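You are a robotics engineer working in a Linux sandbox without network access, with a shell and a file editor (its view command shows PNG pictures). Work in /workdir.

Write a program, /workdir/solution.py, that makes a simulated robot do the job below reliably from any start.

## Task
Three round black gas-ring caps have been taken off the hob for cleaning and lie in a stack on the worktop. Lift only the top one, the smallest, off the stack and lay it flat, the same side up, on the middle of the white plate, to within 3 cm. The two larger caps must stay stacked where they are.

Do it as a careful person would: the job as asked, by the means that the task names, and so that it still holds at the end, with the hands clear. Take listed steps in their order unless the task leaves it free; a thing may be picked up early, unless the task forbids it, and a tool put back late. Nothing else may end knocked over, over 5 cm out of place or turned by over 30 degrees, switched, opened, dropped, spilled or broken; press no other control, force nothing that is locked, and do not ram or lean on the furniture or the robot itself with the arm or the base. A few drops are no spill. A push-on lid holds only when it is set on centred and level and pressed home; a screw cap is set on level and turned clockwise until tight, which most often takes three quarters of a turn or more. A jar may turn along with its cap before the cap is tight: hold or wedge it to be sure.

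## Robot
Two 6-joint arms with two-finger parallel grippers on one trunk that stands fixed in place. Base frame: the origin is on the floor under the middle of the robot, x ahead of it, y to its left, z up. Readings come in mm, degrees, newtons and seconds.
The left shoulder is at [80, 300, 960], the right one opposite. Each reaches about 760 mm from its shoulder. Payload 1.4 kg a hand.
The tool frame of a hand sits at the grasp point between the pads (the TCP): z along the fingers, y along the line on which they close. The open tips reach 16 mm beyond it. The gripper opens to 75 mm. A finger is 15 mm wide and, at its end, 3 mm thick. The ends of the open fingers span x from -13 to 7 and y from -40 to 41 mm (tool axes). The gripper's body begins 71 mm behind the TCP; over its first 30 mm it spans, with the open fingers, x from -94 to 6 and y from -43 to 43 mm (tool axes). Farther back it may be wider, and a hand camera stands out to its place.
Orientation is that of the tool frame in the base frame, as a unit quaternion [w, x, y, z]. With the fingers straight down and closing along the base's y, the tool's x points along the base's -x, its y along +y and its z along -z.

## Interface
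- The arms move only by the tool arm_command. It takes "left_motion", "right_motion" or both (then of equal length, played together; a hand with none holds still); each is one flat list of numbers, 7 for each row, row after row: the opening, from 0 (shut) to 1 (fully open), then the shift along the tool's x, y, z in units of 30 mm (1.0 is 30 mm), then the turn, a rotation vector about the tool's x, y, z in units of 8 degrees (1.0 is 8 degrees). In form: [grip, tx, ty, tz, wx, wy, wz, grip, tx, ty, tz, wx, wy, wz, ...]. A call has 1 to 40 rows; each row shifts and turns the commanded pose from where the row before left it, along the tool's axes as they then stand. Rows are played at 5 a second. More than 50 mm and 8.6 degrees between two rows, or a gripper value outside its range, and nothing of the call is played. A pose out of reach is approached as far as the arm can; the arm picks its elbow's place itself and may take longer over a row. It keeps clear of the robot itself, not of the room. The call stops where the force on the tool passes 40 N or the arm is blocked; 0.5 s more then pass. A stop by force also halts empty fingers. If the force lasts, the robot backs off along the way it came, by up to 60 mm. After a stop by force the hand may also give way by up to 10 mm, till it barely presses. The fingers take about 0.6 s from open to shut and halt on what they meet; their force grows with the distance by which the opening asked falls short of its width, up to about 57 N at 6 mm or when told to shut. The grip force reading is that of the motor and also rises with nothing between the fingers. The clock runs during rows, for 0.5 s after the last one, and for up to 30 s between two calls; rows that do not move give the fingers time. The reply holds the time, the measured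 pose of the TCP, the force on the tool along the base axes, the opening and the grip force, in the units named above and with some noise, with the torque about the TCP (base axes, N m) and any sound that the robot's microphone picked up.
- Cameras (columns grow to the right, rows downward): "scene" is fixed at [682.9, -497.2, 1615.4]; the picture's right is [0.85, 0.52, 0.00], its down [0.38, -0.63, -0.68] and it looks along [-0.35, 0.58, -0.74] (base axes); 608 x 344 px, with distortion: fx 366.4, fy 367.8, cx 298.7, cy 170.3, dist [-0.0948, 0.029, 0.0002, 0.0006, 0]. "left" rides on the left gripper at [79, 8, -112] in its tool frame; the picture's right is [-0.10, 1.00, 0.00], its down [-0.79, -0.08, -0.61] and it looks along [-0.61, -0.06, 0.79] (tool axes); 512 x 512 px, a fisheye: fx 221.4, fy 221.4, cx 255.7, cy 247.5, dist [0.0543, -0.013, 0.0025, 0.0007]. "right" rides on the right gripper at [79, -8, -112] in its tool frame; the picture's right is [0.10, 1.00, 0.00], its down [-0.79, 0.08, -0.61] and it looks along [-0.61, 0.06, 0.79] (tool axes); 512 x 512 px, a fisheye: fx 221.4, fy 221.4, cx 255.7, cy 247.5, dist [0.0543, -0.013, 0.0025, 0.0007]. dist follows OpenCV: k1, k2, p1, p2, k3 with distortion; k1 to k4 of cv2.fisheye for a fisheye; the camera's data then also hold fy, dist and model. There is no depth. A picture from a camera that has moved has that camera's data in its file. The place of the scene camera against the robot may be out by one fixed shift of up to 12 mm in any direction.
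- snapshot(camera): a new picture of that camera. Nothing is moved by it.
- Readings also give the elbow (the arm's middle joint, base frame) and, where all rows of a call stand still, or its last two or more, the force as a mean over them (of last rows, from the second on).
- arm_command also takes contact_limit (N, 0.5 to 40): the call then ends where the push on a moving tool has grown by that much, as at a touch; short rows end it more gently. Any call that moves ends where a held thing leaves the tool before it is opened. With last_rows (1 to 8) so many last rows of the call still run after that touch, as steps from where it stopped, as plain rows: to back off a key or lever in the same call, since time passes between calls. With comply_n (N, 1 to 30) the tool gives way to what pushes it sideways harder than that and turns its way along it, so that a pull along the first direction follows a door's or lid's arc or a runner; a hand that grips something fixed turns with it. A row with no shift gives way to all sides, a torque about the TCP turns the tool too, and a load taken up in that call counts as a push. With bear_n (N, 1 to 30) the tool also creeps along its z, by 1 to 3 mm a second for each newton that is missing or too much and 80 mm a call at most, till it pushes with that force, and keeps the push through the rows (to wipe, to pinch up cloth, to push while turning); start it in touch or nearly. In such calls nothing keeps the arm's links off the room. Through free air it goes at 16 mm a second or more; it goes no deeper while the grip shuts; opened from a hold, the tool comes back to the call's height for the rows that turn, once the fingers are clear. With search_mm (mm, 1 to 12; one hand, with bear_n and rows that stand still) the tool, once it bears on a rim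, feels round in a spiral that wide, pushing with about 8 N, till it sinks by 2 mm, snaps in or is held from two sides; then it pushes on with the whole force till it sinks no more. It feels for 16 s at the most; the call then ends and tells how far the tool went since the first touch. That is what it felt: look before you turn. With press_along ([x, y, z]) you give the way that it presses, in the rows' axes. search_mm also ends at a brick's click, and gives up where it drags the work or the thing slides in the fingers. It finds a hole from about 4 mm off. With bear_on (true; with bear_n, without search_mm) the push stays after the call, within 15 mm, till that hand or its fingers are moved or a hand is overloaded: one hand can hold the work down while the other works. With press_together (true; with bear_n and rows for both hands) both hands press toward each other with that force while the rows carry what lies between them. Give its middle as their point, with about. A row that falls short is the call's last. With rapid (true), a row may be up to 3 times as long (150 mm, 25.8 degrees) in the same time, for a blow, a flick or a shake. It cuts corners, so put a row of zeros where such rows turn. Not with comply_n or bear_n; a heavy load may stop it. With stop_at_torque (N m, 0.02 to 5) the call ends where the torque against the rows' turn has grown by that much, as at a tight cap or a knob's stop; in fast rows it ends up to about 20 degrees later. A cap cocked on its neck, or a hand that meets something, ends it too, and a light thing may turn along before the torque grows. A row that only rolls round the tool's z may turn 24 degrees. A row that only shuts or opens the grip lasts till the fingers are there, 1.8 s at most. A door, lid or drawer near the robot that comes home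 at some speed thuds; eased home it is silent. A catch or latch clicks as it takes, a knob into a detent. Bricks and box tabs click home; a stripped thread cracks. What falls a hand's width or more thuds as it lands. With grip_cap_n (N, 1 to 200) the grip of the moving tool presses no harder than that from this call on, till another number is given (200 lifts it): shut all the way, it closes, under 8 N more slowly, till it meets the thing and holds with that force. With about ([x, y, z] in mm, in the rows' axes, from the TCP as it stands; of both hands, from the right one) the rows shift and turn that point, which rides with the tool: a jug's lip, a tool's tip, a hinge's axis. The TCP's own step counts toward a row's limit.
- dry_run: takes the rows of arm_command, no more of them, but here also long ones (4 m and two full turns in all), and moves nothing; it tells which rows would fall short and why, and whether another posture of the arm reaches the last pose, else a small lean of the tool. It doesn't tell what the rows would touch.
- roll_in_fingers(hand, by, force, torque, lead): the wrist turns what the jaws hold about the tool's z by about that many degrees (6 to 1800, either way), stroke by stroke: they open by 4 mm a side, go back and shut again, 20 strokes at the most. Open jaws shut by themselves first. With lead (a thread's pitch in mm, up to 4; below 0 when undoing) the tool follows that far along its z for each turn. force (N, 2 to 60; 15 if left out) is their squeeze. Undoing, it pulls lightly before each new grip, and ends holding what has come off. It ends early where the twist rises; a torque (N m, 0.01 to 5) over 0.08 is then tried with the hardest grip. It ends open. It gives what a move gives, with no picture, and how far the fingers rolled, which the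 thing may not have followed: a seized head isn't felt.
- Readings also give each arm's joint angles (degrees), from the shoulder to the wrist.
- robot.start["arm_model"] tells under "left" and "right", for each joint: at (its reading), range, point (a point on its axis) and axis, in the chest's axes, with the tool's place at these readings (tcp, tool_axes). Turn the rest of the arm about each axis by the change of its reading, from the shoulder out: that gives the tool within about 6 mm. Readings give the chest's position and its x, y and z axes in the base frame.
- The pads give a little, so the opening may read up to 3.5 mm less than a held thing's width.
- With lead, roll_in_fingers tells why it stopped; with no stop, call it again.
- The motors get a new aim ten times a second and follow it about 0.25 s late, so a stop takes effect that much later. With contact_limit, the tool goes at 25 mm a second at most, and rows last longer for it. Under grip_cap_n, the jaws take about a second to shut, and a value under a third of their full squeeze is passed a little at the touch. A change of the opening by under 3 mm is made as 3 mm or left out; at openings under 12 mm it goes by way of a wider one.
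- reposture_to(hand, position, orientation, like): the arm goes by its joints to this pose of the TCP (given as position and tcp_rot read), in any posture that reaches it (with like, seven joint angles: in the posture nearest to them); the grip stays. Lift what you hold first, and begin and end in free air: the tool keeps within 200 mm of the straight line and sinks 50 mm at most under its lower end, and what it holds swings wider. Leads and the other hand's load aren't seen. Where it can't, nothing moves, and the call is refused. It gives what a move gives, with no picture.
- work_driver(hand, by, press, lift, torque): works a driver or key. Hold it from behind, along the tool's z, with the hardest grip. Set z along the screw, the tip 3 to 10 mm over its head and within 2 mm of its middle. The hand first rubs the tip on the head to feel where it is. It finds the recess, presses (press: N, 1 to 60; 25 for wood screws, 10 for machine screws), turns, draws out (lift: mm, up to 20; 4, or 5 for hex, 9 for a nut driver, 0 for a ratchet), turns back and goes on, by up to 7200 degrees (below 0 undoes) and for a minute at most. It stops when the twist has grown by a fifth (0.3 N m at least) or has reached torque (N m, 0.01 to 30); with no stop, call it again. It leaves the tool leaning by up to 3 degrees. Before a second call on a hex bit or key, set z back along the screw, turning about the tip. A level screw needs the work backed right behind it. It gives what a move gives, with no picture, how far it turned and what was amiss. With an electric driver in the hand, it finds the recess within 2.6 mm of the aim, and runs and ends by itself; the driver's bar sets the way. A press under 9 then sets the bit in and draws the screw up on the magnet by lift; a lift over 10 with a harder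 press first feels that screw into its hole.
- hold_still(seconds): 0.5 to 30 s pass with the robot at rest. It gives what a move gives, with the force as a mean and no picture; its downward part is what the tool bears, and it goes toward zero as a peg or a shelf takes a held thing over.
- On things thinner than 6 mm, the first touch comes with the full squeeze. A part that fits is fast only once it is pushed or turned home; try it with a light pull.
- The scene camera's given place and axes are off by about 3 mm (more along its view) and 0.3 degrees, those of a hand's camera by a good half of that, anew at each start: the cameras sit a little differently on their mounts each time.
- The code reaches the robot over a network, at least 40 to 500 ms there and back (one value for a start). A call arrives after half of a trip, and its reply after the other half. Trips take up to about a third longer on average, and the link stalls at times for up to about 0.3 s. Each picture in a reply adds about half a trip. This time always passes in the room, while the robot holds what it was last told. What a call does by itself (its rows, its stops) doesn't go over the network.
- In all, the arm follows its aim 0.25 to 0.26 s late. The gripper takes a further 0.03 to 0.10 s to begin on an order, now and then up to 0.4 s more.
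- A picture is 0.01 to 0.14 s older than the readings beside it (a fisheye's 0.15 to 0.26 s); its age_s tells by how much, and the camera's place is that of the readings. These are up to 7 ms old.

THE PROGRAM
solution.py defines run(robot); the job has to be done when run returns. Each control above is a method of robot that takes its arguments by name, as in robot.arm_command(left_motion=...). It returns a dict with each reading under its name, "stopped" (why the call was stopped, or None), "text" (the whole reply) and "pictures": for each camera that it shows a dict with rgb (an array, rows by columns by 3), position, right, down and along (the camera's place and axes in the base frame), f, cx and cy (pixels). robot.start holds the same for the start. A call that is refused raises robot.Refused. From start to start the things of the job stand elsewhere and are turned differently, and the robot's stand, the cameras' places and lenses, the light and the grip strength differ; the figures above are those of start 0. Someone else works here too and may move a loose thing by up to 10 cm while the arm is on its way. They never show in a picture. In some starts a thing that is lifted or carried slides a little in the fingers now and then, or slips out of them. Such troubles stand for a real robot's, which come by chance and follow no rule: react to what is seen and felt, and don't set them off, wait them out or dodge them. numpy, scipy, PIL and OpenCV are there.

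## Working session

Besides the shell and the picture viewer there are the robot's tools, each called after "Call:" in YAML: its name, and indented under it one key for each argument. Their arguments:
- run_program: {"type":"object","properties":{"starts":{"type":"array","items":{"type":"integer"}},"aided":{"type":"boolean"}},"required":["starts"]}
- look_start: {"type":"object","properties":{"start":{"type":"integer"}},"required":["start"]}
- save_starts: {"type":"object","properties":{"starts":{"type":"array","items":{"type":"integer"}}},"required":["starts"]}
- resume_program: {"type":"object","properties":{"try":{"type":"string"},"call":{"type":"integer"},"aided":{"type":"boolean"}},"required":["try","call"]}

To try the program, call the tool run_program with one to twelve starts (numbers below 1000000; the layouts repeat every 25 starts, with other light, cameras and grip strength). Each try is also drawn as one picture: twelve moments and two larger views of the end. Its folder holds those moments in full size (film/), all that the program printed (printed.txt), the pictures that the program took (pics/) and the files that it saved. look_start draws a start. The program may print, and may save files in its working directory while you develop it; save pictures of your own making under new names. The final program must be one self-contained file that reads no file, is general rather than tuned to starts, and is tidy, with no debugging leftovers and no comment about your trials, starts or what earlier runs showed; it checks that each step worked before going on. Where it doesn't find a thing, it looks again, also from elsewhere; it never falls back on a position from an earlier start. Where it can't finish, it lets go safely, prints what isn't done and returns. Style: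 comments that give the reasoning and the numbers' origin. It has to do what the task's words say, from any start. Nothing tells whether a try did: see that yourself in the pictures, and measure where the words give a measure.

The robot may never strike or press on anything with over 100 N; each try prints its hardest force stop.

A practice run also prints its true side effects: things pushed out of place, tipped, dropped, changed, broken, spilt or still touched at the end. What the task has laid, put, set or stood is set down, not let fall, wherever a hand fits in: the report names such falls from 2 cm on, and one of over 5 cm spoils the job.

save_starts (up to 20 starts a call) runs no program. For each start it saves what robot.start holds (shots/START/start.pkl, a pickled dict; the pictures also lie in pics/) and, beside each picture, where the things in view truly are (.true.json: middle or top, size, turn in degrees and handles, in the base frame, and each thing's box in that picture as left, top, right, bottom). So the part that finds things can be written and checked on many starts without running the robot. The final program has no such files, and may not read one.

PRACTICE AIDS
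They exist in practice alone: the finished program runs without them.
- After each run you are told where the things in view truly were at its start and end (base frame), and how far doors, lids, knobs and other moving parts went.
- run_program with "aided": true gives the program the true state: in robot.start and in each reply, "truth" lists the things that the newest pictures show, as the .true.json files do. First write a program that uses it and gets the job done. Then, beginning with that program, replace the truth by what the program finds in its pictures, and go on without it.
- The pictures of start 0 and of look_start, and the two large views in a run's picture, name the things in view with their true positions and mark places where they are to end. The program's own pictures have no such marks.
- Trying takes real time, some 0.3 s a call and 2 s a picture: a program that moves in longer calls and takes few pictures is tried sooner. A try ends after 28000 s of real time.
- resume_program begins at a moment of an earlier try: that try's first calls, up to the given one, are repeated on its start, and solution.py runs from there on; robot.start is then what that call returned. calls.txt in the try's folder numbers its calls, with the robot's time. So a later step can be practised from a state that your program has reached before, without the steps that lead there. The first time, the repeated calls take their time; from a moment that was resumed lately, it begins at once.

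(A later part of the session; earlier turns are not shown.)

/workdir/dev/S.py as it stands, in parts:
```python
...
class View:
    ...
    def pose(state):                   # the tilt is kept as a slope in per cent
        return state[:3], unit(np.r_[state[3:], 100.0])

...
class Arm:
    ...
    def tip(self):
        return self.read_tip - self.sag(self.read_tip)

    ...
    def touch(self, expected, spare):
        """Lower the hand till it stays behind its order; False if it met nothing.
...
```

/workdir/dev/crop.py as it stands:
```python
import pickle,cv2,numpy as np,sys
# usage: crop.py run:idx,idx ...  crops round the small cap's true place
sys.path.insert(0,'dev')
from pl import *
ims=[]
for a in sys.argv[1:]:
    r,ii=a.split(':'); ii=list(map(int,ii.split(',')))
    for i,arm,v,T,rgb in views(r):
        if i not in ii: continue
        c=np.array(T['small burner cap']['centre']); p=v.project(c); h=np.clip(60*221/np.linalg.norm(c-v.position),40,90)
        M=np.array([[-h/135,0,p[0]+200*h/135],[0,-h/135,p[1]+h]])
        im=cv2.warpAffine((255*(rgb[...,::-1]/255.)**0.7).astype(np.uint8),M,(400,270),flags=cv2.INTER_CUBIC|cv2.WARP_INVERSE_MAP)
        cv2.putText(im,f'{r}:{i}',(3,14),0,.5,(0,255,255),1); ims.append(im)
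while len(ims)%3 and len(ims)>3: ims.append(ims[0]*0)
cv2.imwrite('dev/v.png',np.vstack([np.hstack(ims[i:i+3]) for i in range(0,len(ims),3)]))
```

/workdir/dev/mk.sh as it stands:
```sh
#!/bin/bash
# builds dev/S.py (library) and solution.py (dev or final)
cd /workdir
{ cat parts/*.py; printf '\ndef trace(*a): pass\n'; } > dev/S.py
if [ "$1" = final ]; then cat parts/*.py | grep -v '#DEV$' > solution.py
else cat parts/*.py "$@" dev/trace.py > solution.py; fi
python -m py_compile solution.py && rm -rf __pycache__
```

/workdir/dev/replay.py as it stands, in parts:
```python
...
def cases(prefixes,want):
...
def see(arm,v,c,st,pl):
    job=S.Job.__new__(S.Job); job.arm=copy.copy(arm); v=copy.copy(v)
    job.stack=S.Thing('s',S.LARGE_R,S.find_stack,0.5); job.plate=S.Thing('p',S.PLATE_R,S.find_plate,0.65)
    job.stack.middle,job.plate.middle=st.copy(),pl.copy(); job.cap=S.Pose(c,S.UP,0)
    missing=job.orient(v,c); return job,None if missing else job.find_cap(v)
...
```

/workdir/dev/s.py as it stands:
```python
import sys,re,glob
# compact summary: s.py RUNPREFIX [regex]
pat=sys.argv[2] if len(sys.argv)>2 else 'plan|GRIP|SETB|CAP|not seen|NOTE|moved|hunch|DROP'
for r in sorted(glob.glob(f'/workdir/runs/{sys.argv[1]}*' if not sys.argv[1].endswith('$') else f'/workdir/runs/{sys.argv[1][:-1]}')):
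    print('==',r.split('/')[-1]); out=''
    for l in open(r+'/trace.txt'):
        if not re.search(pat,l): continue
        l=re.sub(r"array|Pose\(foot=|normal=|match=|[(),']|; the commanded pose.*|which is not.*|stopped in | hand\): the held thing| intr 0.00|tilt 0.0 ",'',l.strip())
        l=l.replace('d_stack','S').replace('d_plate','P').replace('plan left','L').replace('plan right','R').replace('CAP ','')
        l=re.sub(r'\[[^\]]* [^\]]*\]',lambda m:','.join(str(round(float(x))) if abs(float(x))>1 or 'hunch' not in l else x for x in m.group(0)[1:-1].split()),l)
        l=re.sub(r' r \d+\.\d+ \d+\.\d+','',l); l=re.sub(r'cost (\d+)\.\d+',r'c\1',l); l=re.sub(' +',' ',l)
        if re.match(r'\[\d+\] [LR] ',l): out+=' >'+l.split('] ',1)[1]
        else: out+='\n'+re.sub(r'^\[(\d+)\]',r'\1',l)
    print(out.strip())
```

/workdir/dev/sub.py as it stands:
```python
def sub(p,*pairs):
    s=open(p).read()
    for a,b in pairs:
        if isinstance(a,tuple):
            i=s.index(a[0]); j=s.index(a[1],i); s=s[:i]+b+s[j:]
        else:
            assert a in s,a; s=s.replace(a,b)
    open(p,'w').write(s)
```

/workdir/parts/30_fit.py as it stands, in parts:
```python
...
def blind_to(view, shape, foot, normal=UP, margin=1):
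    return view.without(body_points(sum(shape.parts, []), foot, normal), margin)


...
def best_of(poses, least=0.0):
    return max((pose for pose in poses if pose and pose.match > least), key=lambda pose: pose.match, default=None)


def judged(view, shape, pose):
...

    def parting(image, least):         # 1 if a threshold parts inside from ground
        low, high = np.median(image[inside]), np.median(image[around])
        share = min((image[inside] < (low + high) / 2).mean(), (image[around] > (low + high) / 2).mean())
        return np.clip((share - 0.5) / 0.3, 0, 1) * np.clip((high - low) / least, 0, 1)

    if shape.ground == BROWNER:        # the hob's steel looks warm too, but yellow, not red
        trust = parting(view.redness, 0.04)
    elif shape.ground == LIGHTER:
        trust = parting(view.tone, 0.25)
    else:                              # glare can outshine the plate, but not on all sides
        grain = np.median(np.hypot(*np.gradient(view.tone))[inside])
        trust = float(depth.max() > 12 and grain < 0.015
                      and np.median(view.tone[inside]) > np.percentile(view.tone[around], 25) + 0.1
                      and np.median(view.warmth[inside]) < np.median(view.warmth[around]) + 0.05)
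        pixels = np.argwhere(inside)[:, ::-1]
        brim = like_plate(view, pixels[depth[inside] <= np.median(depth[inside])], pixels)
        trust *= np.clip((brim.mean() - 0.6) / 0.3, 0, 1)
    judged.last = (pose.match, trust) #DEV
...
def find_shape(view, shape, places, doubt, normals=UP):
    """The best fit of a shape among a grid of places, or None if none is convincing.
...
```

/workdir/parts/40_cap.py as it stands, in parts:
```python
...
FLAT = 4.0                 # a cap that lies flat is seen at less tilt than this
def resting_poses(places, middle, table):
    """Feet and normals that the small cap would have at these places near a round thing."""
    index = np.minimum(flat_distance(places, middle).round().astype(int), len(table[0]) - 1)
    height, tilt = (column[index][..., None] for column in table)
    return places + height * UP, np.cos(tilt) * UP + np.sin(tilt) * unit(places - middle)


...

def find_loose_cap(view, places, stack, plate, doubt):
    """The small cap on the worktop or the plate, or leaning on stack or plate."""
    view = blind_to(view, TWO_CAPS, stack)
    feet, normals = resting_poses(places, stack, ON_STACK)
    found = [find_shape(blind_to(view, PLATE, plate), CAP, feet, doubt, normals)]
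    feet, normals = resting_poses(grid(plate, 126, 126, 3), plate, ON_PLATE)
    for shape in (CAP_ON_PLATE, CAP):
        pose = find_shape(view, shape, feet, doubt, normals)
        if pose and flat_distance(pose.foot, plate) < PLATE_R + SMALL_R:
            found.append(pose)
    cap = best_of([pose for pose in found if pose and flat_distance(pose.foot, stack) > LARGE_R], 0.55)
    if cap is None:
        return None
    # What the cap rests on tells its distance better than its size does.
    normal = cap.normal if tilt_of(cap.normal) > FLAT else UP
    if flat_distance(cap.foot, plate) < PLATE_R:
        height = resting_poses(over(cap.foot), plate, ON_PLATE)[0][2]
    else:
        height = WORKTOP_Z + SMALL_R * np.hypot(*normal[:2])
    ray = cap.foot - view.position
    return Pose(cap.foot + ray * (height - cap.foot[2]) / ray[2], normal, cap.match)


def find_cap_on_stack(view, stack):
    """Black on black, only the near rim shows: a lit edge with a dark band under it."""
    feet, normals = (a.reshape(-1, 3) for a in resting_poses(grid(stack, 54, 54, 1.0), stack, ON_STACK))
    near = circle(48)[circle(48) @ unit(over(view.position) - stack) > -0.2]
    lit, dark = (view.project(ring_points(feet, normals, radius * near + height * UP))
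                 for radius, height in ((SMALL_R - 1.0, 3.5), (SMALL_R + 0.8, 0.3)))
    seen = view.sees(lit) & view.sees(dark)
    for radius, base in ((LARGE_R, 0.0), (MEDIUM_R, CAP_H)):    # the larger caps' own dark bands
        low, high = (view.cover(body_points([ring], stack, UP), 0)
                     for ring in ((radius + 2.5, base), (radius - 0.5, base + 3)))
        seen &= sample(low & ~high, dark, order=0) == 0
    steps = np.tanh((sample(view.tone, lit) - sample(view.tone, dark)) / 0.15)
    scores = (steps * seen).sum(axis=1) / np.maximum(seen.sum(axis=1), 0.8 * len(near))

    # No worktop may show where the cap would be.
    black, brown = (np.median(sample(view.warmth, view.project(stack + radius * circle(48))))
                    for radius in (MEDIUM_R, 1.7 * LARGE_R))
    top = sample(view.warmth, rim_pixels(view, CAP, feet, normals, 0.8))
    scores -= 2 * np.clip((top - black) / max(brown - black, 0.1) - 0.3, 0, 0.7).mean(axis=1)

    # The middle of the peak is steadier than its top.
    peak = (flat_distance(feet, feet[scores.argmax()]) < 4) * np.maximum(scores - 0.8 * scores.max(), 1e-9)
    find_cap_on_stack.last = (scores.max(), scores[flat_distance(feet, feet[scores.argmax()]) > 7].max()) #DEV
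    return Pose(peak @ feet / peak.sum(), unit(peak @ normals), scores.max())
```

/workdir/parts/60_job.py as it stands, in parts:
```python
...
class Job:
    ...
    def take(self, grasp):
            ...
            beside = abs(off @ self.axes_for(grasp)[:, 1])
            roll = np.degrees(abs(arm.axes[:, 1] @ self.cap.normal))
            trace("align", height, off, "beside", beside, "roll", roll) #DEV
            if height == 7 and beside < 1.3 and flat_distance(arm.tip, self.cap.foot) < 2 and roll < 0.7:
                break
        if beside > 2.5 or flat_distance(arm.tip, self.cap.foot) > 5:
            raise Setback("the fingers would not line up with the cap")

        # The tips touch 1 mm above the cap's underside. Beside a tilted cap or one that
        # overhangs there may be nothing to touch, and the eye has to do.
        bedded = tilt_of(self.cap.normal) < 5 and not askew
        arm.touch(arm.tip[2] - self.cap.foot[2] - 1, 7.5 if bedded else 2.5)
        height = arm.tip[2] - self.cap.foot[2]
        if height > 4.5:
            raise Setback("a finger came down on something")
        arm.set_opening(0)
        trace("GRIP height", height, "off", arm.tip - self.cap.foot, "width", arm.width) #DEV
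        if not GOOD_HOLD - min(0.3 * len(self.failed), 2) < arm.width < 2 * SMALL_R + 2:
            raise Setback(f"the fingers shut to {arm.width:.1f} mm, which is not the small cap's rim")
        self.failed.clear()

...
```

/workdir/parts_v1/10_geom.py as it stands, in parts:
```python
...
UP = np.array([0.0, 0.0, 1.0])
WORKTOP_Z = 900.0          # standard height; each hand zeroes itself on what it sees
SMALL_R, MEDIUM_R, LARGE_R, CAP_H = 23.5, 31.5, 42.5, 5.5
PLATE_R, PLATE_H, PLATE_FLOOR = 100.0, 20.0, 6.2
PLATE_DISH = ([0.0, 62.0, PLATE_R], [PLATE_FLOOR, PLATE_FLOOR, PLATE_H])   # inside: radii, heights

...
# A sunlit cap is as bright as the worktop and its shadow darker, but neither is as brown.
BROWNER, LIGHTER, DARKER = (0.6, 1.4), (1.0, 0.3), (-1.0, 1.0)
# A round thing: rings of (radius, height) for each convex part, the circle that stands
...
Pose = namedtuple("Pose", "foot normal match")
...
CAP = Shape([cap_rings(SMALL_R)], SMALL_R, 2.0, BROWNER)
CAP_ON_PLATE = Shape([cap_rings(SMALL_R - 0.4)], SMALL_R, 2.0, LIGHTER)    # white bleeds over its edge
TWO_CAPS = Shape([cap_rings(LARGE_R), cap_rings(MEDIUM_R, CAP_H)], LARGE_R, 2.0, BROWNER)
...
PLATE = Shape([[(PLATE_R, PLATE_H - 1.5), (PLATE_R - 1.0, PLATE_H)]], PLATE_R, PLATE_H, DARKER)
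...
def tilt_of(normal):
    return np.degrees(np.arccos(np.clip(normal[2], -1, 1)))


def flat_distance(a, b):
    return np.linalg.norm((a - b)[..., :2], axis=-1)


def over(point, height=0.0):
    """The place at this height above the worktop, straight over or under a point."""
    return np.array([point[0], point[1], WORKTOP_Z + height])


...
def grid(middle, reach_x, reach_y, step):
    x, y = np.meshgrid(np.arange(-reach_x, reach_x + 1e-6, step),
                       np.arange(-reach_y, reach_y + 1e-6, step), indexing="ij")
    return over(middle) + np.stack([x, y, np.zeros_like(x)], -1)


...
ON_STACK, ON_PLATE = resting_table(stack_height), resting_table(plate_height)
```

Call:
run_program:
  starts: [10,14,17]
  aided: true

```text
start 10: the program ran to its end; ended at 304 s after 157 calls; force stops 0; side effects: none; picture: runs/014_start10/film.png
truly, at the start (base frame, mm): small burner cap middle [520.0, 68.0, 914.0], turned -90.0 degrees; side plate middle [511.0, -134.0, 910.0], turned 30.0 degrees; oven temperature dial middle [387.0, -235.0, 806.0], turned to 0.0 degrees (shut 0.0, open 260.0); oven mode dial middle [387.0, 105.0, 806.0], turned to 0.0 degrees (shut 0.0, open 270.0); large burner cap middle [520.0, 68.0, 903.0], turned -90.0 degrees; medium burner cap middle [520.0, 68.0, 908.0], turned -90.0 degrees; whisk middle [695.0, 440.0, 927.0], turned 86.0 degrees; front right knob middle [727.0, -185.0, 916.0], turned to 0.0 degrees (shut 0.0, open 160.0); oven door middle [416.0, -65.0, 520.0], turned to -0.0 degrees (shut 0.0, open 88.0)
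truly, at the end (base frame, mm): small burner cap middle [510.0, -133.0, 909.0], turned -94.0 degrees; side plate middle [511.0, -134.0, 910.0], turned 30.0 degrees; oven temperature dial middle [387.0, -235.0, 806.0], turned to 0.0 degrees (shut 0.0, open 260.0); medium burner cap middle [520.0, 68.0, 908.0], turned -90.0 degrees; large burner cap middle [520.0, 68.0, 903.0], turned -90.0 degrees; oven mode dial middle [387.0, 105.0, 806.0], turned to 0.0 degrees (shut 0.0, open 270.0); whisk middle [695.0, 440.0, 927.0], turned 86.0 degrees; front right knob middle [727.0, -185.0, 916.0], turned to 0.0 degrees (shut 0.0, open 160.0); back right knob middle [727.0, -105.0, 916.0], turned to 0.0 degrees (shut 0.0, open 160.0)
truly, parts that move: oven temperature dial turns from 0 (shut) to 260 (open) degrees: 0 at the start, 0 to 0 on the way, 0 at the end; oven mode dial turns from 0 (shut) to 270 (open) degrees: 0 at the start, 0 to 0 on the way, 0 at the end; front right knob turns from 0 (shut) to 160 (open) degrees: 0 at the start, 0 to 0 on the way, 0 at the end; oven door turns from 0 (shut) to 88 (open) degrees: -0 at the start, -0 to -0 on the way, -0 at the end; front left knob turns from 0 (shut) to 160 (open) degrees: 0 at the start, 0 to 0 on the way, 0 at the end; back left knob turns from 0 (shut) to 160 (open) degrees: 0 at the start, 0 to 0 on the way, 0 at the end; back right knob turns from 0 (shut) to 160 (open) degrees: 0 at the start, 0 to 0 on the way, 0 at the end
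Looking again: test drop
Looking again: the fingers shut to 0.0 mm, which is not the small cap's rim
Looking again: test drop
Looking again: test drop
Looking again: test drop
Looking again: stopped in row 6 (right hand): the held thing left the tool; the commanded pose is now the measured one
The small cap lies flat on the plate, 2 mm from its middle.

start 14: the program ran to its end; ended at 283 s after 148 calls; force stops 0; side effects: none; picture: runs/014_start14/film.png
truly, at the start (base frame, mm): small burner cap middle [470.0, -56.0, 914.0], turned -90.0 degrees; side plate middle [459.0, -358.0, 910.0], turned 164.0 degrees; oven mode dial middle [337.0, 205.0, 806.0], turned to 0.0 degrees (shut 0.0, open 270.0); oven temperature dial middle [337.0, -135.0, 806.0], turned to 0.0 degrees (shut 0.0, open 260.0); large burner cap middle [470.0, -56.0, 903.0], turned -90.0 degrees; medium burner cap middle [470.0, -56.0, 908.0], turned -90.0 degrees; whisk middle [645.0, 540.0, 927.0], turned 86.0 degrees; front left knob middle [677.0, 155.0, 916.0], turned to 0.0 degrees (shut 0.0, open 160.0); front right knob middle [677.0, -85.0, 916.0], turned to 0.0 degrees (shut 0.0, open 160.0); top kitchen unit drawer middle [597.0, -542.0, 778.0], slid to 0.0 (shut 0.0, open 475.0); back left knob middle [677.0, 75.0, 916.0], turned to 0.0 degrees (shut 0.0, open 160.0); back right knob middle [677.0, -5.0, 916.0], turned to 0.0 degrees (shut 0.0, open 160.0)
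truly, at the end (base frame, mm): small burner cap middle [458.0, -359.0, 909.0], turned 156.0 degrees; side plate middle [459.0, -358.0, 910.0], turned 164.0 degrees; oven mode dial middle [337.0, 205.0, 806.0], turned to 0.0 degrees (shut 0.0, open 270.0); medium burner cap middle [471.0, -58.0, 908.0], turned -88.0 degrees; large burner cap middle [470.0, -56.0, 903.0], turned -90.0 degrees; oven temperature dial middle [337.0, -135.0, 806.0], turned to 0.0 degrees (shut 0.0, open 260.0); whisk middle [645.0, 540.0, 927.0], turned 86.0 degrees; front left knob middle [677.0, 155.0, 916.0], turned to 0.0 degrees (shut 0.0, open 160.0); front right knob middle [677.0, -85.0, 916.0], turned to 0.0 degrees (shut 0.0, open 160.0); back left knob middle [677.0, 75.0, 916.0], turned to 0.0 degrees (shut 0.0, open 160.0); top kitchen unit drawer middle [597.0, -542.0, 778.0], slid to 0.0 (shut 0.0, open 475.0)
truly, parts that move: oven mode dial turns from 0 (shut) to 270 (open) degrees: 0 at the start, 0 to 0 on the way, 0 at the end; oven temperature dial turns from 0 (shut) to 260 (open) degrees: 0 at the start, 0 to 0 on the way, 0 at the end; front left knob turns from 0 (shut) to 160 (open) degrees: 0 at the start, 0 to 0 on the way, 0 at the end; front right knob turns from 0 (shut) to 160 (open) degrees: 0 at the start, 0 to 0 on the way, 0 at the end; top kitchen unit drawer slides from 0 (shut) to 475 (open) mm: 0 at the start, 0 to 0 on the way, 0 at the end; back left knob turns from 0 (shut) to 160 (open) degrees: 0 at the start, 0 to 0 on the way, 0 at the end; back right knob turns from 0 (shut) to 160 (open) degrees: 0 at the start, 0 to 0 on the way, 0 at the end; oven door turns from 0 (shut) to 88 (open) degrees: -0 at the start, -0 to -0 on the way, -0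 at the end
Looking again: test drop
Looking again: test drop
Looking again: test drop
Looking again: the cap is not where it was
Looking again: the fingers shut to 0.0 mm, which is not the small cap's rim
Looking again: test drop
The small cap lies flat on the plate, 2 mm from its middle.

start 17: the program ran to its end; ended at 186 s after 117 calls; force stops 0; side effects: none; picture: runs/014_start17/film.png
truly, at the start (base frame, mm): small burner cap middle [470.0, 203.0, 914.0], turned -90.0 degrees; side plate middle [458.0, -50.0, 910.0], turned 60.0 degrees; oven temperature dial middle [337.0, -185.0, 806.0], turned to 0.0 degrees (shut 0.0, open 260.0); oven mode dial middle [337.0, 155.0, 806.0], turned to 0.0 degrees (shut 0.0, open 270.0); large burner cap middle [470.0, 203.0, 903.0], turned -90.0 degrees; medium burner cap middle [470.0, 203.0, 908.0], turned -90.0 degrees; whisk middle [645.0, 490.0, 927.0], turned 86.0 degrees; front right knob middle [677.0, -135.0, 916.0], turned to 0.0 degrees (shut 0.0, open 160.0); front left knob middle [677.0, 105.0, 916.0], turned to 0.0 degrees (shut 0.0, open 160.0); top kitchen unit drawer middle [597.0, -592.0, 778.0], slid to 0.0 (shut 0.0, open 475.0); back right knob middle [677.0, -55.0, 916.0], turned to 0.0 degrees (shut 0.0, open 160.0)
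truly, at the end (base frame, mm): small burner cap middle [455.0, -48.0, 909.0], turned -58.0 degrees; side plate middle [458.0, -50.0, 910.0], turned 60.0 degrees; oven temperature dial middle [337.0, -185.0, 806.0], turned to 0.0 degrees (shut 0.0, open 260.0); medium burner cap middle [470.0, 204.0, 908.0], turned -91.0 degrees; large burner cap middle [470.0, 203.0, 903.0], turned -90.0 degrees; oven mode dial middle [337.0, 155.0, 806.0], turned to 0.0 degrees (shut 0.0, open 270.0); whisk middle [645.0, 490.0, 927.0], turned 86.0 degrees; front left knob middle [677.0, 105.0, 916.0], turned to 0.0 degrees (shut 0.0, open 160.0); front right knob middle [677.0, -135.0, 916.0], turned to 0.0 degrees (shut 0.0, open 160.0); measuring jug middle [775.0, 385.0, 972.0], turned 60.0 degrees; top kitchen unit drawer middle [597.0, -592.0, 778.0], slid to 0.0 (shut 0.0, open 475.0); back left knob middle [677.0, 25.0, 916.0], turned to 0.0 degrees (shut 0.0, open 160.0); back right knob middle [677.0, -55.0, 916.0], turned to 0.0 degrees (shut 0.0, open 160.0)
truly, parts that move: oven temperature dial turns from 0 (shut) to 260 (open) degrees: 0 at the start, 0 to 0 on the way, 0 at the end; oven mode dial turns from 0 (shut) to 270 (open) degrees: 0 at the start, 0 to 0 on the way, 0 at the end; front right knob turns from 0 (shut) to 160 (open) degrees: 0 at the start, 0 to 0 on the way, 0 at the end; front left knob turns from 0 (shut) to 160 (open) degrees: 0 at the start, 0 to 0 on the way, 0 at the end; top kitchen unit drawer slides from 0 (shut) to 475 (open) mm: 0 at the start, 0 to 0 on the way, 0 at the end; back right knob turns from 0 (shut) to 160 (open) degrees: 0 at the start, 0 to 0 on the way, 0 at the end; back left knob turns from 0 (shut) to 160 (open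) degrees: 0 at the start, 0 to 0 on the way, 0 at the end; oven door turns from 0 (shut) to 88 (open) degrees: -0 at the start, -0 to -0 on the way, -0 at the end
Looking again: test drop
Looking again: test drop
Looking again: stopped in row 3 (left hand): the held thing left the tool; the commanded pose is now the measured one
Looking again: test drop
Looking again: the fingers shut to 0.0 mm, which is not the small cap's rim
The small cap lies flat on the plate, 5 mm from its middle.
```

```bash
cd /workdir && python dev/s.py 014
```

```text
== 014_start10
>R 0 48 c8
5 S 0,0,11 P 7,218,11 m 0.80 TRUE 0,0,11 9,202,11 0 >R 0 48 c0
21 GRIP height -0.40 off 3,2,0 width 44.70
22 DROP S 28.13 30 44.70
24 SETBACK test drop
27 S -4,-34,10 P 4,182,10 tilt 23.8 m 0.73 TRUE -5,-35,8 4,167,8 24 >R -20 43 c9 intr 5.89
30 S -7,-31,10 P -13,161,10 tilt 25.0 m 0.58 TRUE -5,-35,8 4,167,8 24 >R -20 38 c2
41 GRIP height 0.29 off 0,-1,-1 width 0.00
41 SETBACK the fingers shut to 0.0 mm 
44 S -6,-33,10 P 2,164,10 tilt 24.7 m 0.71 TRUE -5,-35,8 4,167,8 24 >R -80 43 c7
47 S -6,-33,10 P 6,177,10 tilt 24.1 m 0.78 TRUE -5,-35,8 4,167,8 24 >L -20 48 c9
52 S -4,-34,10 P 15,152,10 tilt 24.1 m 0.95 TRUE -5,-35,8 4,167,8 24 >L -20 48 c0
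69 GRIP height -2.39 off -1,-1,-4 width 45.60
70 DROP S 39.31 35 45.60
72 SETBACK test drop
75 S -3,-41,8 P 0,161,8 tilt 18.9 m 0.91 TRUE -6,-41,7 3,161,7 19 >L 0 48 c5
88 GRIP height 1.09 off 0,-2,0 width 45.30
91 DROP P 104.74 36 45.30
93 SETBACK test drop
96 S -10,-89,13 P -8,114,13 tilt 33.8 m 0.61 TRUE -9,-90,12 0,112,12 36 >R 20 38 c8
99 S -10,-71,14 P -3,110,14 tilt 36.4 m 0.87 TRUE -9,-90,12 0,112,12 36 >R 0 43 c0
115 GRIP height 3.47 off 0,1,2 width 44.70
118 DROP P 72.93 36 44.70
120 SETBACK test drop
123 S -6,-137,11 P -2,68,11 tilt 13.3 m 0.98 TRUE -8,-134,11 1,68,11 14 >R 20 32 c2 intr 0.36
133 SETBACK row 6 right left the tool
137 S 5,-137,12 P 6,68,12 tilt 13.6 m 0.99 TRUE 1,-134,11 10,68,11 14 >R 0 32 c0
147 GRIP height 0.25 off -2,1,-1 width 45.30
155 S -5,-204,6 P -1,1,6 m 0.99 TRUE -10,-201,6 -1,1,6 0
== 014_start14
>R 0 25 c6
5 S 0,0,11 P 15,307,11 m 0.80 TRUE 0,0,11 11,302,11 0 >R 0 25 cost -1.50
16 GRIP height 0.16 off -1,-1,0 width 45.50
17 DROP S 10.20 30 45.50
19 SETBACK test drop
22 S -1,-14,11 P 16,292,11 m 0.79 TRUE -1,-11,11 10,291,11 0 >R 0 32 c0
33 GRIP height -0.14 off 0,1,0 width 45.50
34 DROP S 45.60 35 45.50
36 SETBACK test drop
39 S -5,-42,6 P 13,262,6 tilt 14.9 m 0.82 TRUE -4,-44,6 7,258,6 18 >R 0 25 c0
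50 GRIP height 0.67 off 0,1,-1 width 45.30
53 DROP P 96.80 36 45.30
55 SETBACK test drop
58 S 12,-201,0 P 24,101,0 m 0.65 TRUE -9,-206,20 2,96,20 0 >R 0 32 c0 intr 131.06
60 S 13,-200,2 P 25,102,2 tilt 4.0 m 0.69 TRUE -9,-206,20 2,96,20 0 >R 0 25 c1 intr 112.92
62 S 9,-202,2 P 22,101,2 tilt 4.4 m 0.68 TRUE -9,-206,20 2,96,20 0 >R 0 15 c1 intr 107.45
64 S 6,-202,0 P 18,100,0 m 0.63 TRUE -9,-206,20 2,96,20 0 >R 0 38 c1 intr 125.88
66 S 20,-199,0 P 32,103,0 m 0.75 TRUE -9,-206,20 2,96,20 0 >R 60 15 c13 intr 8.42
68 S 37,-202,14 P 51,98,14 tilt 36.9 m 0.62 TRUE -9,-206,20 2,96,20 0 >R 40 38 cost -3.53
71 SETBACK the cap is not where it was
73 None TRUE -9,-206,20 2,96,20 0
74 hunch 461,-260,919 0.,-0.07,1. 0.7732012693022422 >R 20 25 c1
76 S 9,-197,0 P 21,105,0 m 0.64 TRUE -9,-206,20 2,96,20 0 >R 80 15 c14 intr 8.42
78 S 39,-202,14 P 53,98,14 tilt 36.1 m 0.62 TRUE -9,-206,20 2,96,20 0 >R 0 32 c1
80 S -9,-203,20 P 2,99,20 m 0.55 TRUE -9,-206,20 2,96,20 0 >R 20 25 c1
82 S 9,-196,0 P 21,106,0 m 0.64 TRUE -9,-206,20 2,96,20 0 >R 80 15 c14 intr 8.41
84 S 39,-201,14 P 52,98,14 tilt 36.2 m 0.62 TRUE -9,-206,20 2,96,20 0 >R 0 32 c1
86 None TRUE -9,-206,20 2,96,20 0
87 hunch 461,-261,919 0.,0.,1. 0.7818000849972977 >R 20 25 c1
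89 S 9,-195,0 P 20,106,0 m 0.66 TRUE -9,-206,20 2,96,20 0 >R 80 15 c14 intr 8.41
91 S 39,-200,14 P 52,99,14 tilt 35.9 m 0.61 TRUE -9,-206,20 2,96,20 0 >R 60 52 cost -2.00
103 GRIP height -4.68 off -1,0,-5 width 0.00
103 SETBACK the fingers shut to 0.0 mm 
106 S -14,-245,9 P 0,55,9 tilt 7.9 m 0.97 TRUE -11,-246,9 0,56,9 7 >R 40 25 c2
108 S -13,-246,9 P -2,55,9 tilt 6.6 m 0.97 TRUE -11,-246,9 0,56,9 7 >R 40 25 c1 intr 0.81
118 GRIP height -0.68 off -1,0,-1 width 45.80
121 DROP P 72.93 36 45.80
123 SETBACK test drop
126 S -9,-248,9 P 1,53,9 tilt 5.4 m 0.96 TRUE -8,-249,8 3,53,8 6 >R 40 15 c3
128 S -9,-249,9 P 2,52,9 tilt 5.7 m 0.97 TRUE -8,-249,8 3,53,8 6 >R 40 32 c1
138 GRIP height 0.16 off 0,0,0 width 45.50
146 S -12,-301,6 P -2,-1,6 m 0.97 TRUE -12,-303,6 -1,-1,6 0
== 014_start17
>L 0 32 c6
5 S 0,0,11 P 21,256,11 m 0.86 TRUE 0,0,11 12,253,11 0 >L 0 32 cost -0.80
16 GRIP height 0.88 off -2,0,1 width 45.20
17 DROP S 19.32 30 45.20
19 SETBACK test drop
22 S -2,-22,11 P 19,235,11 m 0.83 TRUE -2,-19,11 10,234,11 0 >L 0 38 c1
33 GRIP height -0.40 off 0,0,0 width 45.20
34 DROP S 42.01 35 45.20
36 SETBACK test drop
39 S -9,-45,5 P 5,209,5 tilt 13.2 m 0.79 TRUE -7,-47,6 5,206,6 16 >L 20 32 c2
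52 GRIP height -0.62 off -1,0,-1 width 44.80
53 SETBACK row 3 left left the tool
57 S 3,-52,4 P 18,201,4 tilt 8.6 m 0.87 TRUE 5,-54,3 17,199,3 9 >L -20 32 c2
60 S 5,-54,3 P 20,200,3 tilt 6.8 m 0.85 TRUE 5,-54,3 17,199,3 9 >L -20 32 c0
73 GRIP height 0.13 off 0,1,0 width 45.20
76 DROP P 64.24 36 45.20
78 SETBACK test drop
81 S -12,-191,10 P 3,61,10 tilt 9.8 m 0.96 TRUE -7,-194,9 5,59,9 9 >L -40 32 c3
83 S -12,-191,10 P 4,61,10 tilt 10.2 m 0.92 TRUE -7,-194,9 5,59,9 9 >L -40 32 c1
93 GRIP height 2.54 off -1,2,1 width 0.00
93 SETBACK the fingers shut to 0.0 mm 
96 S -26,-206,8 P -11,46,8 m 0.96 TRUE -22,-209,6 -10,44,6 0 >L -20 38 c2
107 GRIP height -0.98 off 1,0,-1 width 45.60
115 S -17,-249,6 P -4,3,6 m 0.97 TRUE -15,-251,6 -3,2,6 0
```

```bash
cd /workdir && python - <<'E'
import sys; sys.path.insert(0,'dev')
from sub import sub
sub('parts/10_geom.py',
("([0.0, 62.0, PLATE_R], [PLATE_FLOOR, PLATE_FLOOR, PLATE_H])   # inside: radii, heights","([67.0, 96.0, PLATE_R], [PLATE_FLOOR, PLATE_H, PLATE_H])    # inside: radii, heights"),
("(1.0, 0.3), (-1.0, 1.0)","(1.0, 0.8), (-1.0, 1.0)"))
sub('parts/30_fit.py',
("""    elif shape.ground == LIGHTER:
        trust = parting(view.tone, 0.25)
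""","""    elif shape.ground == LIGHTER:      # on the plate's brim, some of the ground is worktop
        pale = view.tone + 5 * view.redness
        trust = parting(np.minimum(pale, np.median(pale[inside]) + 0.6), 0.3)
"""))
sub('parts/40_cap.py',
(("def find_loose_cap(", "def find_cap_on_stack"), '''def settled(view, cap, plate):
    """What a cap rests on tells its distance better than its size does; where the two
    disagree much, the fit counts for less."""
    normal = cap.normal if tilt_of(cap.normal) > FLAT else UP
    if flat_distance(cap.foot, plate) < PLATE_R:
        height = resting_poses(over(cap.foot), plate, ON_PLATE)[0][2]
    else:
        height = WORKTOP_Z + SMALL_R * np.hypot(*normal[:2])
    ray, rise = cap.foot - view.position, height - cap.foot[2]
    excess = max(abs(rise) - 6 - np.linalg.norm(ray) / 50, 0)
    return Pose(cap.foot + ray * rise / ray[2], normal, cap.match - 0.02 * excess)


def find_loose_cap(view, places, stack, plate, doubt):
    """The small cap on the worktop or the plate, or leaning on stack or plate."""
    view = blind_to(view, TWO_CAPS, stack)
    feet, normals = resting_poses(places, stack, ON_STACK)
    beside = find_shape(blind_to(view, PLATE, plate), CAP, feet, doubt, normals)
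    feet, normals = resting_poses(grid(plate, 126, 126, 3), plate, ON_PLATE)
    upon = find_shape(view, CAP_ON_PLATE, feet, doubt, normals)
    if upon and flat_distance(upon.foot, plate) > PLATE_R + SMALL_R:
        upon = None
    caps = [settled(view, cap, plate) for cap in (beside, upon) if cap]
    find_loose_cap.last = caps #DEV
    return best_of([cap for cap in caps if flat_distance(cap.foot, stack) > LARGE_R], 0.55)


'''))
sub('parts/60_job.py',
(("        # The tips touch 1 mm above", "        height = arm.tip[2] - self.cap.foot[2]"), '''        # The tips touch 1 mm above the cap's underside. Where it overhangs the stack they
        # may meet nothing, and must not go so deep that they pinch the caps below.
        overhangs = 10 < flat_distance(self.cap.foot, self.stack.middle) < 40
        arm.touch(arm.tip[2] - self.cap.foot[2] - 1, 2.5 * (1 + len(self.failed) % 2) if overhangs else 7.5)
'''))
E
dev/mk.sh; python dev/replay.py 013,014 "s>=80 and 85<p<135" > /tmp/a.txt & python dev/replay.py 010,012,014 "p<=85" > /tmp/b.txt; wait; paste /tmp/a.txt /tmp/b.txt
```

```text
013_1:59 P130 t0 | 3,2,-0 t0 m0.89*	010_0:42 P1 t0 | -1,0,-0 t0 m0.96
013_1:75 P133 t0 | 6,1,-0 t0 m0.90*	010_19:33 P2 t0 | -1,0,-0 t0 m0.98
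013_1:78 P133 t0 | 4,2,-0 t0 m0.90*	010_5:51 P2 t0 | -1,0,-0 t0 m0.98
013_10:60 P121 t0 | 1,9,-0 t0 m0.73*	012_16:24 P11 t0 | -1,0,-0 t0 m0.94
013_10:62 P121 t0 | -1,-2,-0 t0 m0.91	012_18:53 P4 t0 | -1,0,-0 t0 m0.96
013_10:65 P121 t0 | -2,13,-0 t0 m0.90*	012_23:25 P14 t0 | -2,2,-0 t0 m0.92
013_10:67 P121 t0 | none*	012_3:21 P44 t0 | -1,0,-0 t0 m0.97
013_10:70 P121 t0 | -0,-0,-0 t0 m0.94	012_3:23 P44 t0 | -2,2,1 t0 m0.87
013_10:72 P121 t0 | none*	014_10:123 P68 t14 | -1,-0,1 t14 m0.98
013_10:75 P121 t0 | -0,-1,-0 t0 m0.94	014_10:137 P69 t14 | -2,-1,1 t14 m0.99
013_10:77 P121 t0 | none*	014_10:155 P1 t0 | -0,-0,-0 t0 m0.99
013_10:80 P121 t0 | -0,-1,-0 t0 m0.94	014_14:106 P56 t7 | 0,-0,-0 t8 m0.96
013_10:82 P121 t0 | none*	014_14:108 P56 t7 | 0,-1,-0 t7 m0.97
013_10:85 P121 t0 | -0,-1,-0 t0 m0.95	014_14:126 P53 t6 | 0,-0,0 t5 m0.96
013_10:87 P121 t0 | none*	014_14:128 P53 t6 | 1,-1,0 t6 m0.97
013_10:90 P121 t0 | -0,-1,-0 t0 m0.94	014_14:146 P1 t0 | -1,0,-0 t0 m0.97
013_10:92 P121 t0 | none*	014_17:81 P59 t9 | -2,2,1 t9 m0.96
013_10:95 P121 t0 | -0,-1,-0 t0 m0.94	014_17:83 P59 t9 | -1,2,1 t10 m0.91
013_13:80 P115 t31 | -12,-0,1 t30 m0.77	014_17:96 P45 t0 | -0,1,1 t0 m0.96
013_13:82 P115 t31 | -11,-4,2 t34 m0.66	014_17:115 P4 t0 | -1,1,-0 t0 m0.97
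013_13:84 P115 t31 | -14,-1,0 t29 m0.71	
013_13:86 P115 t31 | -11,-3,2 t34 m0.71	
013_13:88 P115 t31 | -12,1,0 t29 m0.75	
013_13:90 P115 t31 | -11,-3,2 t34 m0.66	
013_13:92 P115 t31 | -14,-1,0 t30 m0.67	
013_13:94 P115 t31 | -9,-3,2 t34 m0.71	
014_10:96 P112 t36 | -10,2,1 t35 m0.79	
014_10:99 P112 t36 | 1,-2,2 t36 m0.87	
014_14:58 P96 t0 | 22,5,-20 t0 m0.65	
014_14:60 P96 t0 | 25,6,-20 t0 m0.69	
014_14:62 P96 t0 | 20,5,-18 t4 m0.66	
014_14:64 P96 t0 | 16,4,-20 t0 m0.63	
014_14:66 P96 t0 | 2,0,-0 t0 m0.80	
014_14:68 P96 t0 | 1,-1,-0 t0 m0.94	
014_14:73 P96 t0 | none	
014_14:76 P96 t0 | 20,9,-20 t0 m0.64	
014_14:78 P96 t0 | 2,-1,-0 t0 m0.94	
014_14:80 P96 t0 | none	
014_14:82 P96 t0 | 19,9,-19 t4 m0.66	
014_14:84 P96 t0 | 2,-1,-0 t0 m0.94	
014_14:86 P96 t0 | none	
014_14:89 P96 t0 | 20,9,-20 t0 m0.66	
014_14:91 P96 t0 | 1,-1,-0 t0 m0.94	
```

```bash
cd /workdir && cat > dev/x.py <<'E'
import sys; sys.path.insert(0,'dev')
from replay import *
for name,arm,v,c,st,pl,tilt in cases(['014_start14'],lambda s,p:90<p<100):
    if name in('014_14:58','014_14:80'):
        J=S.judged
        def jj(view,shape,pose):
            p=J(view,shape,pose)
            if shape.radius==S.SMALL_R and pose.match>.4: print(name,'plate' if shape is S.CAP_ON_PLATE else 'top',(pose.foot-pl).round(),round(S.tilt_of(pose.normal)),round(pose.match,2),round(p.match,2))
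            return p
        S.judged=jj; job,cap=see(arm,v,c,st,pl); S.judged=J; print(job.plate.middle-pl,c-pl)
E
python dev/x.py; python dev/crop.py 014_start14:58,80,68
```

```text
014_14:58 top [ 23. 100.   1.] 4 0.65 0.65
014_14:58 top [133. -38.   0.] 1 0.51 0.37
014_14:58 top [ 23. 100.   1.] 4 0.65 0.65
014_14:58 top [ 23. 100.   1.] 4 0.65 0.65
014_14:58 top [ 23. 100.   1.] 4 0.65 0.65
014_14:58 plate [ 3. 95. 20.] 1 0.86 0.52
014_14:58 plate [ 37. 108.  13.] 34 0.59 0.19
014_14:58 plate [ 3. 95. 20.] 1 0.86 0.52
014_14:58 plate [ 3. 95. 20.] 1 0.86 0.52
014_14:58 plate [ 3. 95. 20.] 1 0.86 0.52
[-0.12 -0.83  0.  ] [ 2.   96.   20.25]
014_14:80 top [13. 95.  1.] 3 0.55 0.55
014_14:80 top [13. 95.  1.] 3 0.55 0.55
014_14:80 top [13. 95.  1.] 3 0.55 0.55
014_14:80 top [13. 95.  1.] 3 0.55 0.55
014_14:80 plate [56. 99. 11.] 37 0.49 0.32
014_14:80 plate [ 52. 102.  12.] 37 0.41 0.19
014_14:80 plate [ 51. 103.  12.] 37 0.44 0.19
014_14:80 plate [ 51. 103.  12.] 36 0.42 0.16
[ 0.38 -0.93  0.  ] [ 2.   96.   20.25]
```

View /workdir/dev/v.png

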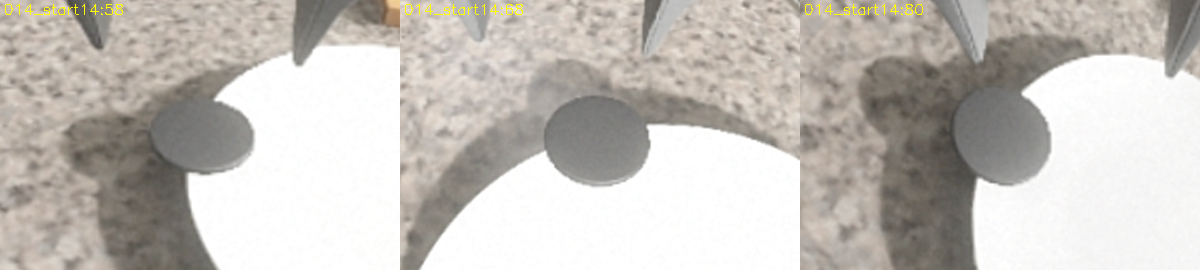

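```bash
cd /workdir && python - <<'E'
import sys; sys.path.insert(0,'dev')
from sub import sub
sub('parts/30_fit.py',
(("        pale = view.tone", "    else:                              # glare"),"""        lighter, redder = (image - np.median(image[inside]) for image in (view.tone, view.redness))
        trust = parting(np.minimum(np.maximum(lighter, 6 * redder), 0.6), 0.3)
"""))
E
dev/mk.sh; python dev/replay.py 014_start14 "s>=80 and 85<p<135" | cut -d'|' -f2 | tr '\n' ';'
```

```text
 1,0,-0 t0 m0.86; 2,0,-0 t0 m0.86; 2,0,-0 t0 m0.85; 1,0,-0 t0 m0.83; 2,0,-0 t0 m0.90; 50,2,-6 t37 m0.56; 1,-0,-0 t0 m0.68; 1,-0,-0 t0 m0.87; 52,1,-6 t36 m0.59; none; 2,-0,-0 t0 m0.88; 52,1,-6 t37 m0.55; 0,1,-0 t0 m0.76; 1,0,-0 t0 m0.88; 51,1,-6 t37 m0.57;
```

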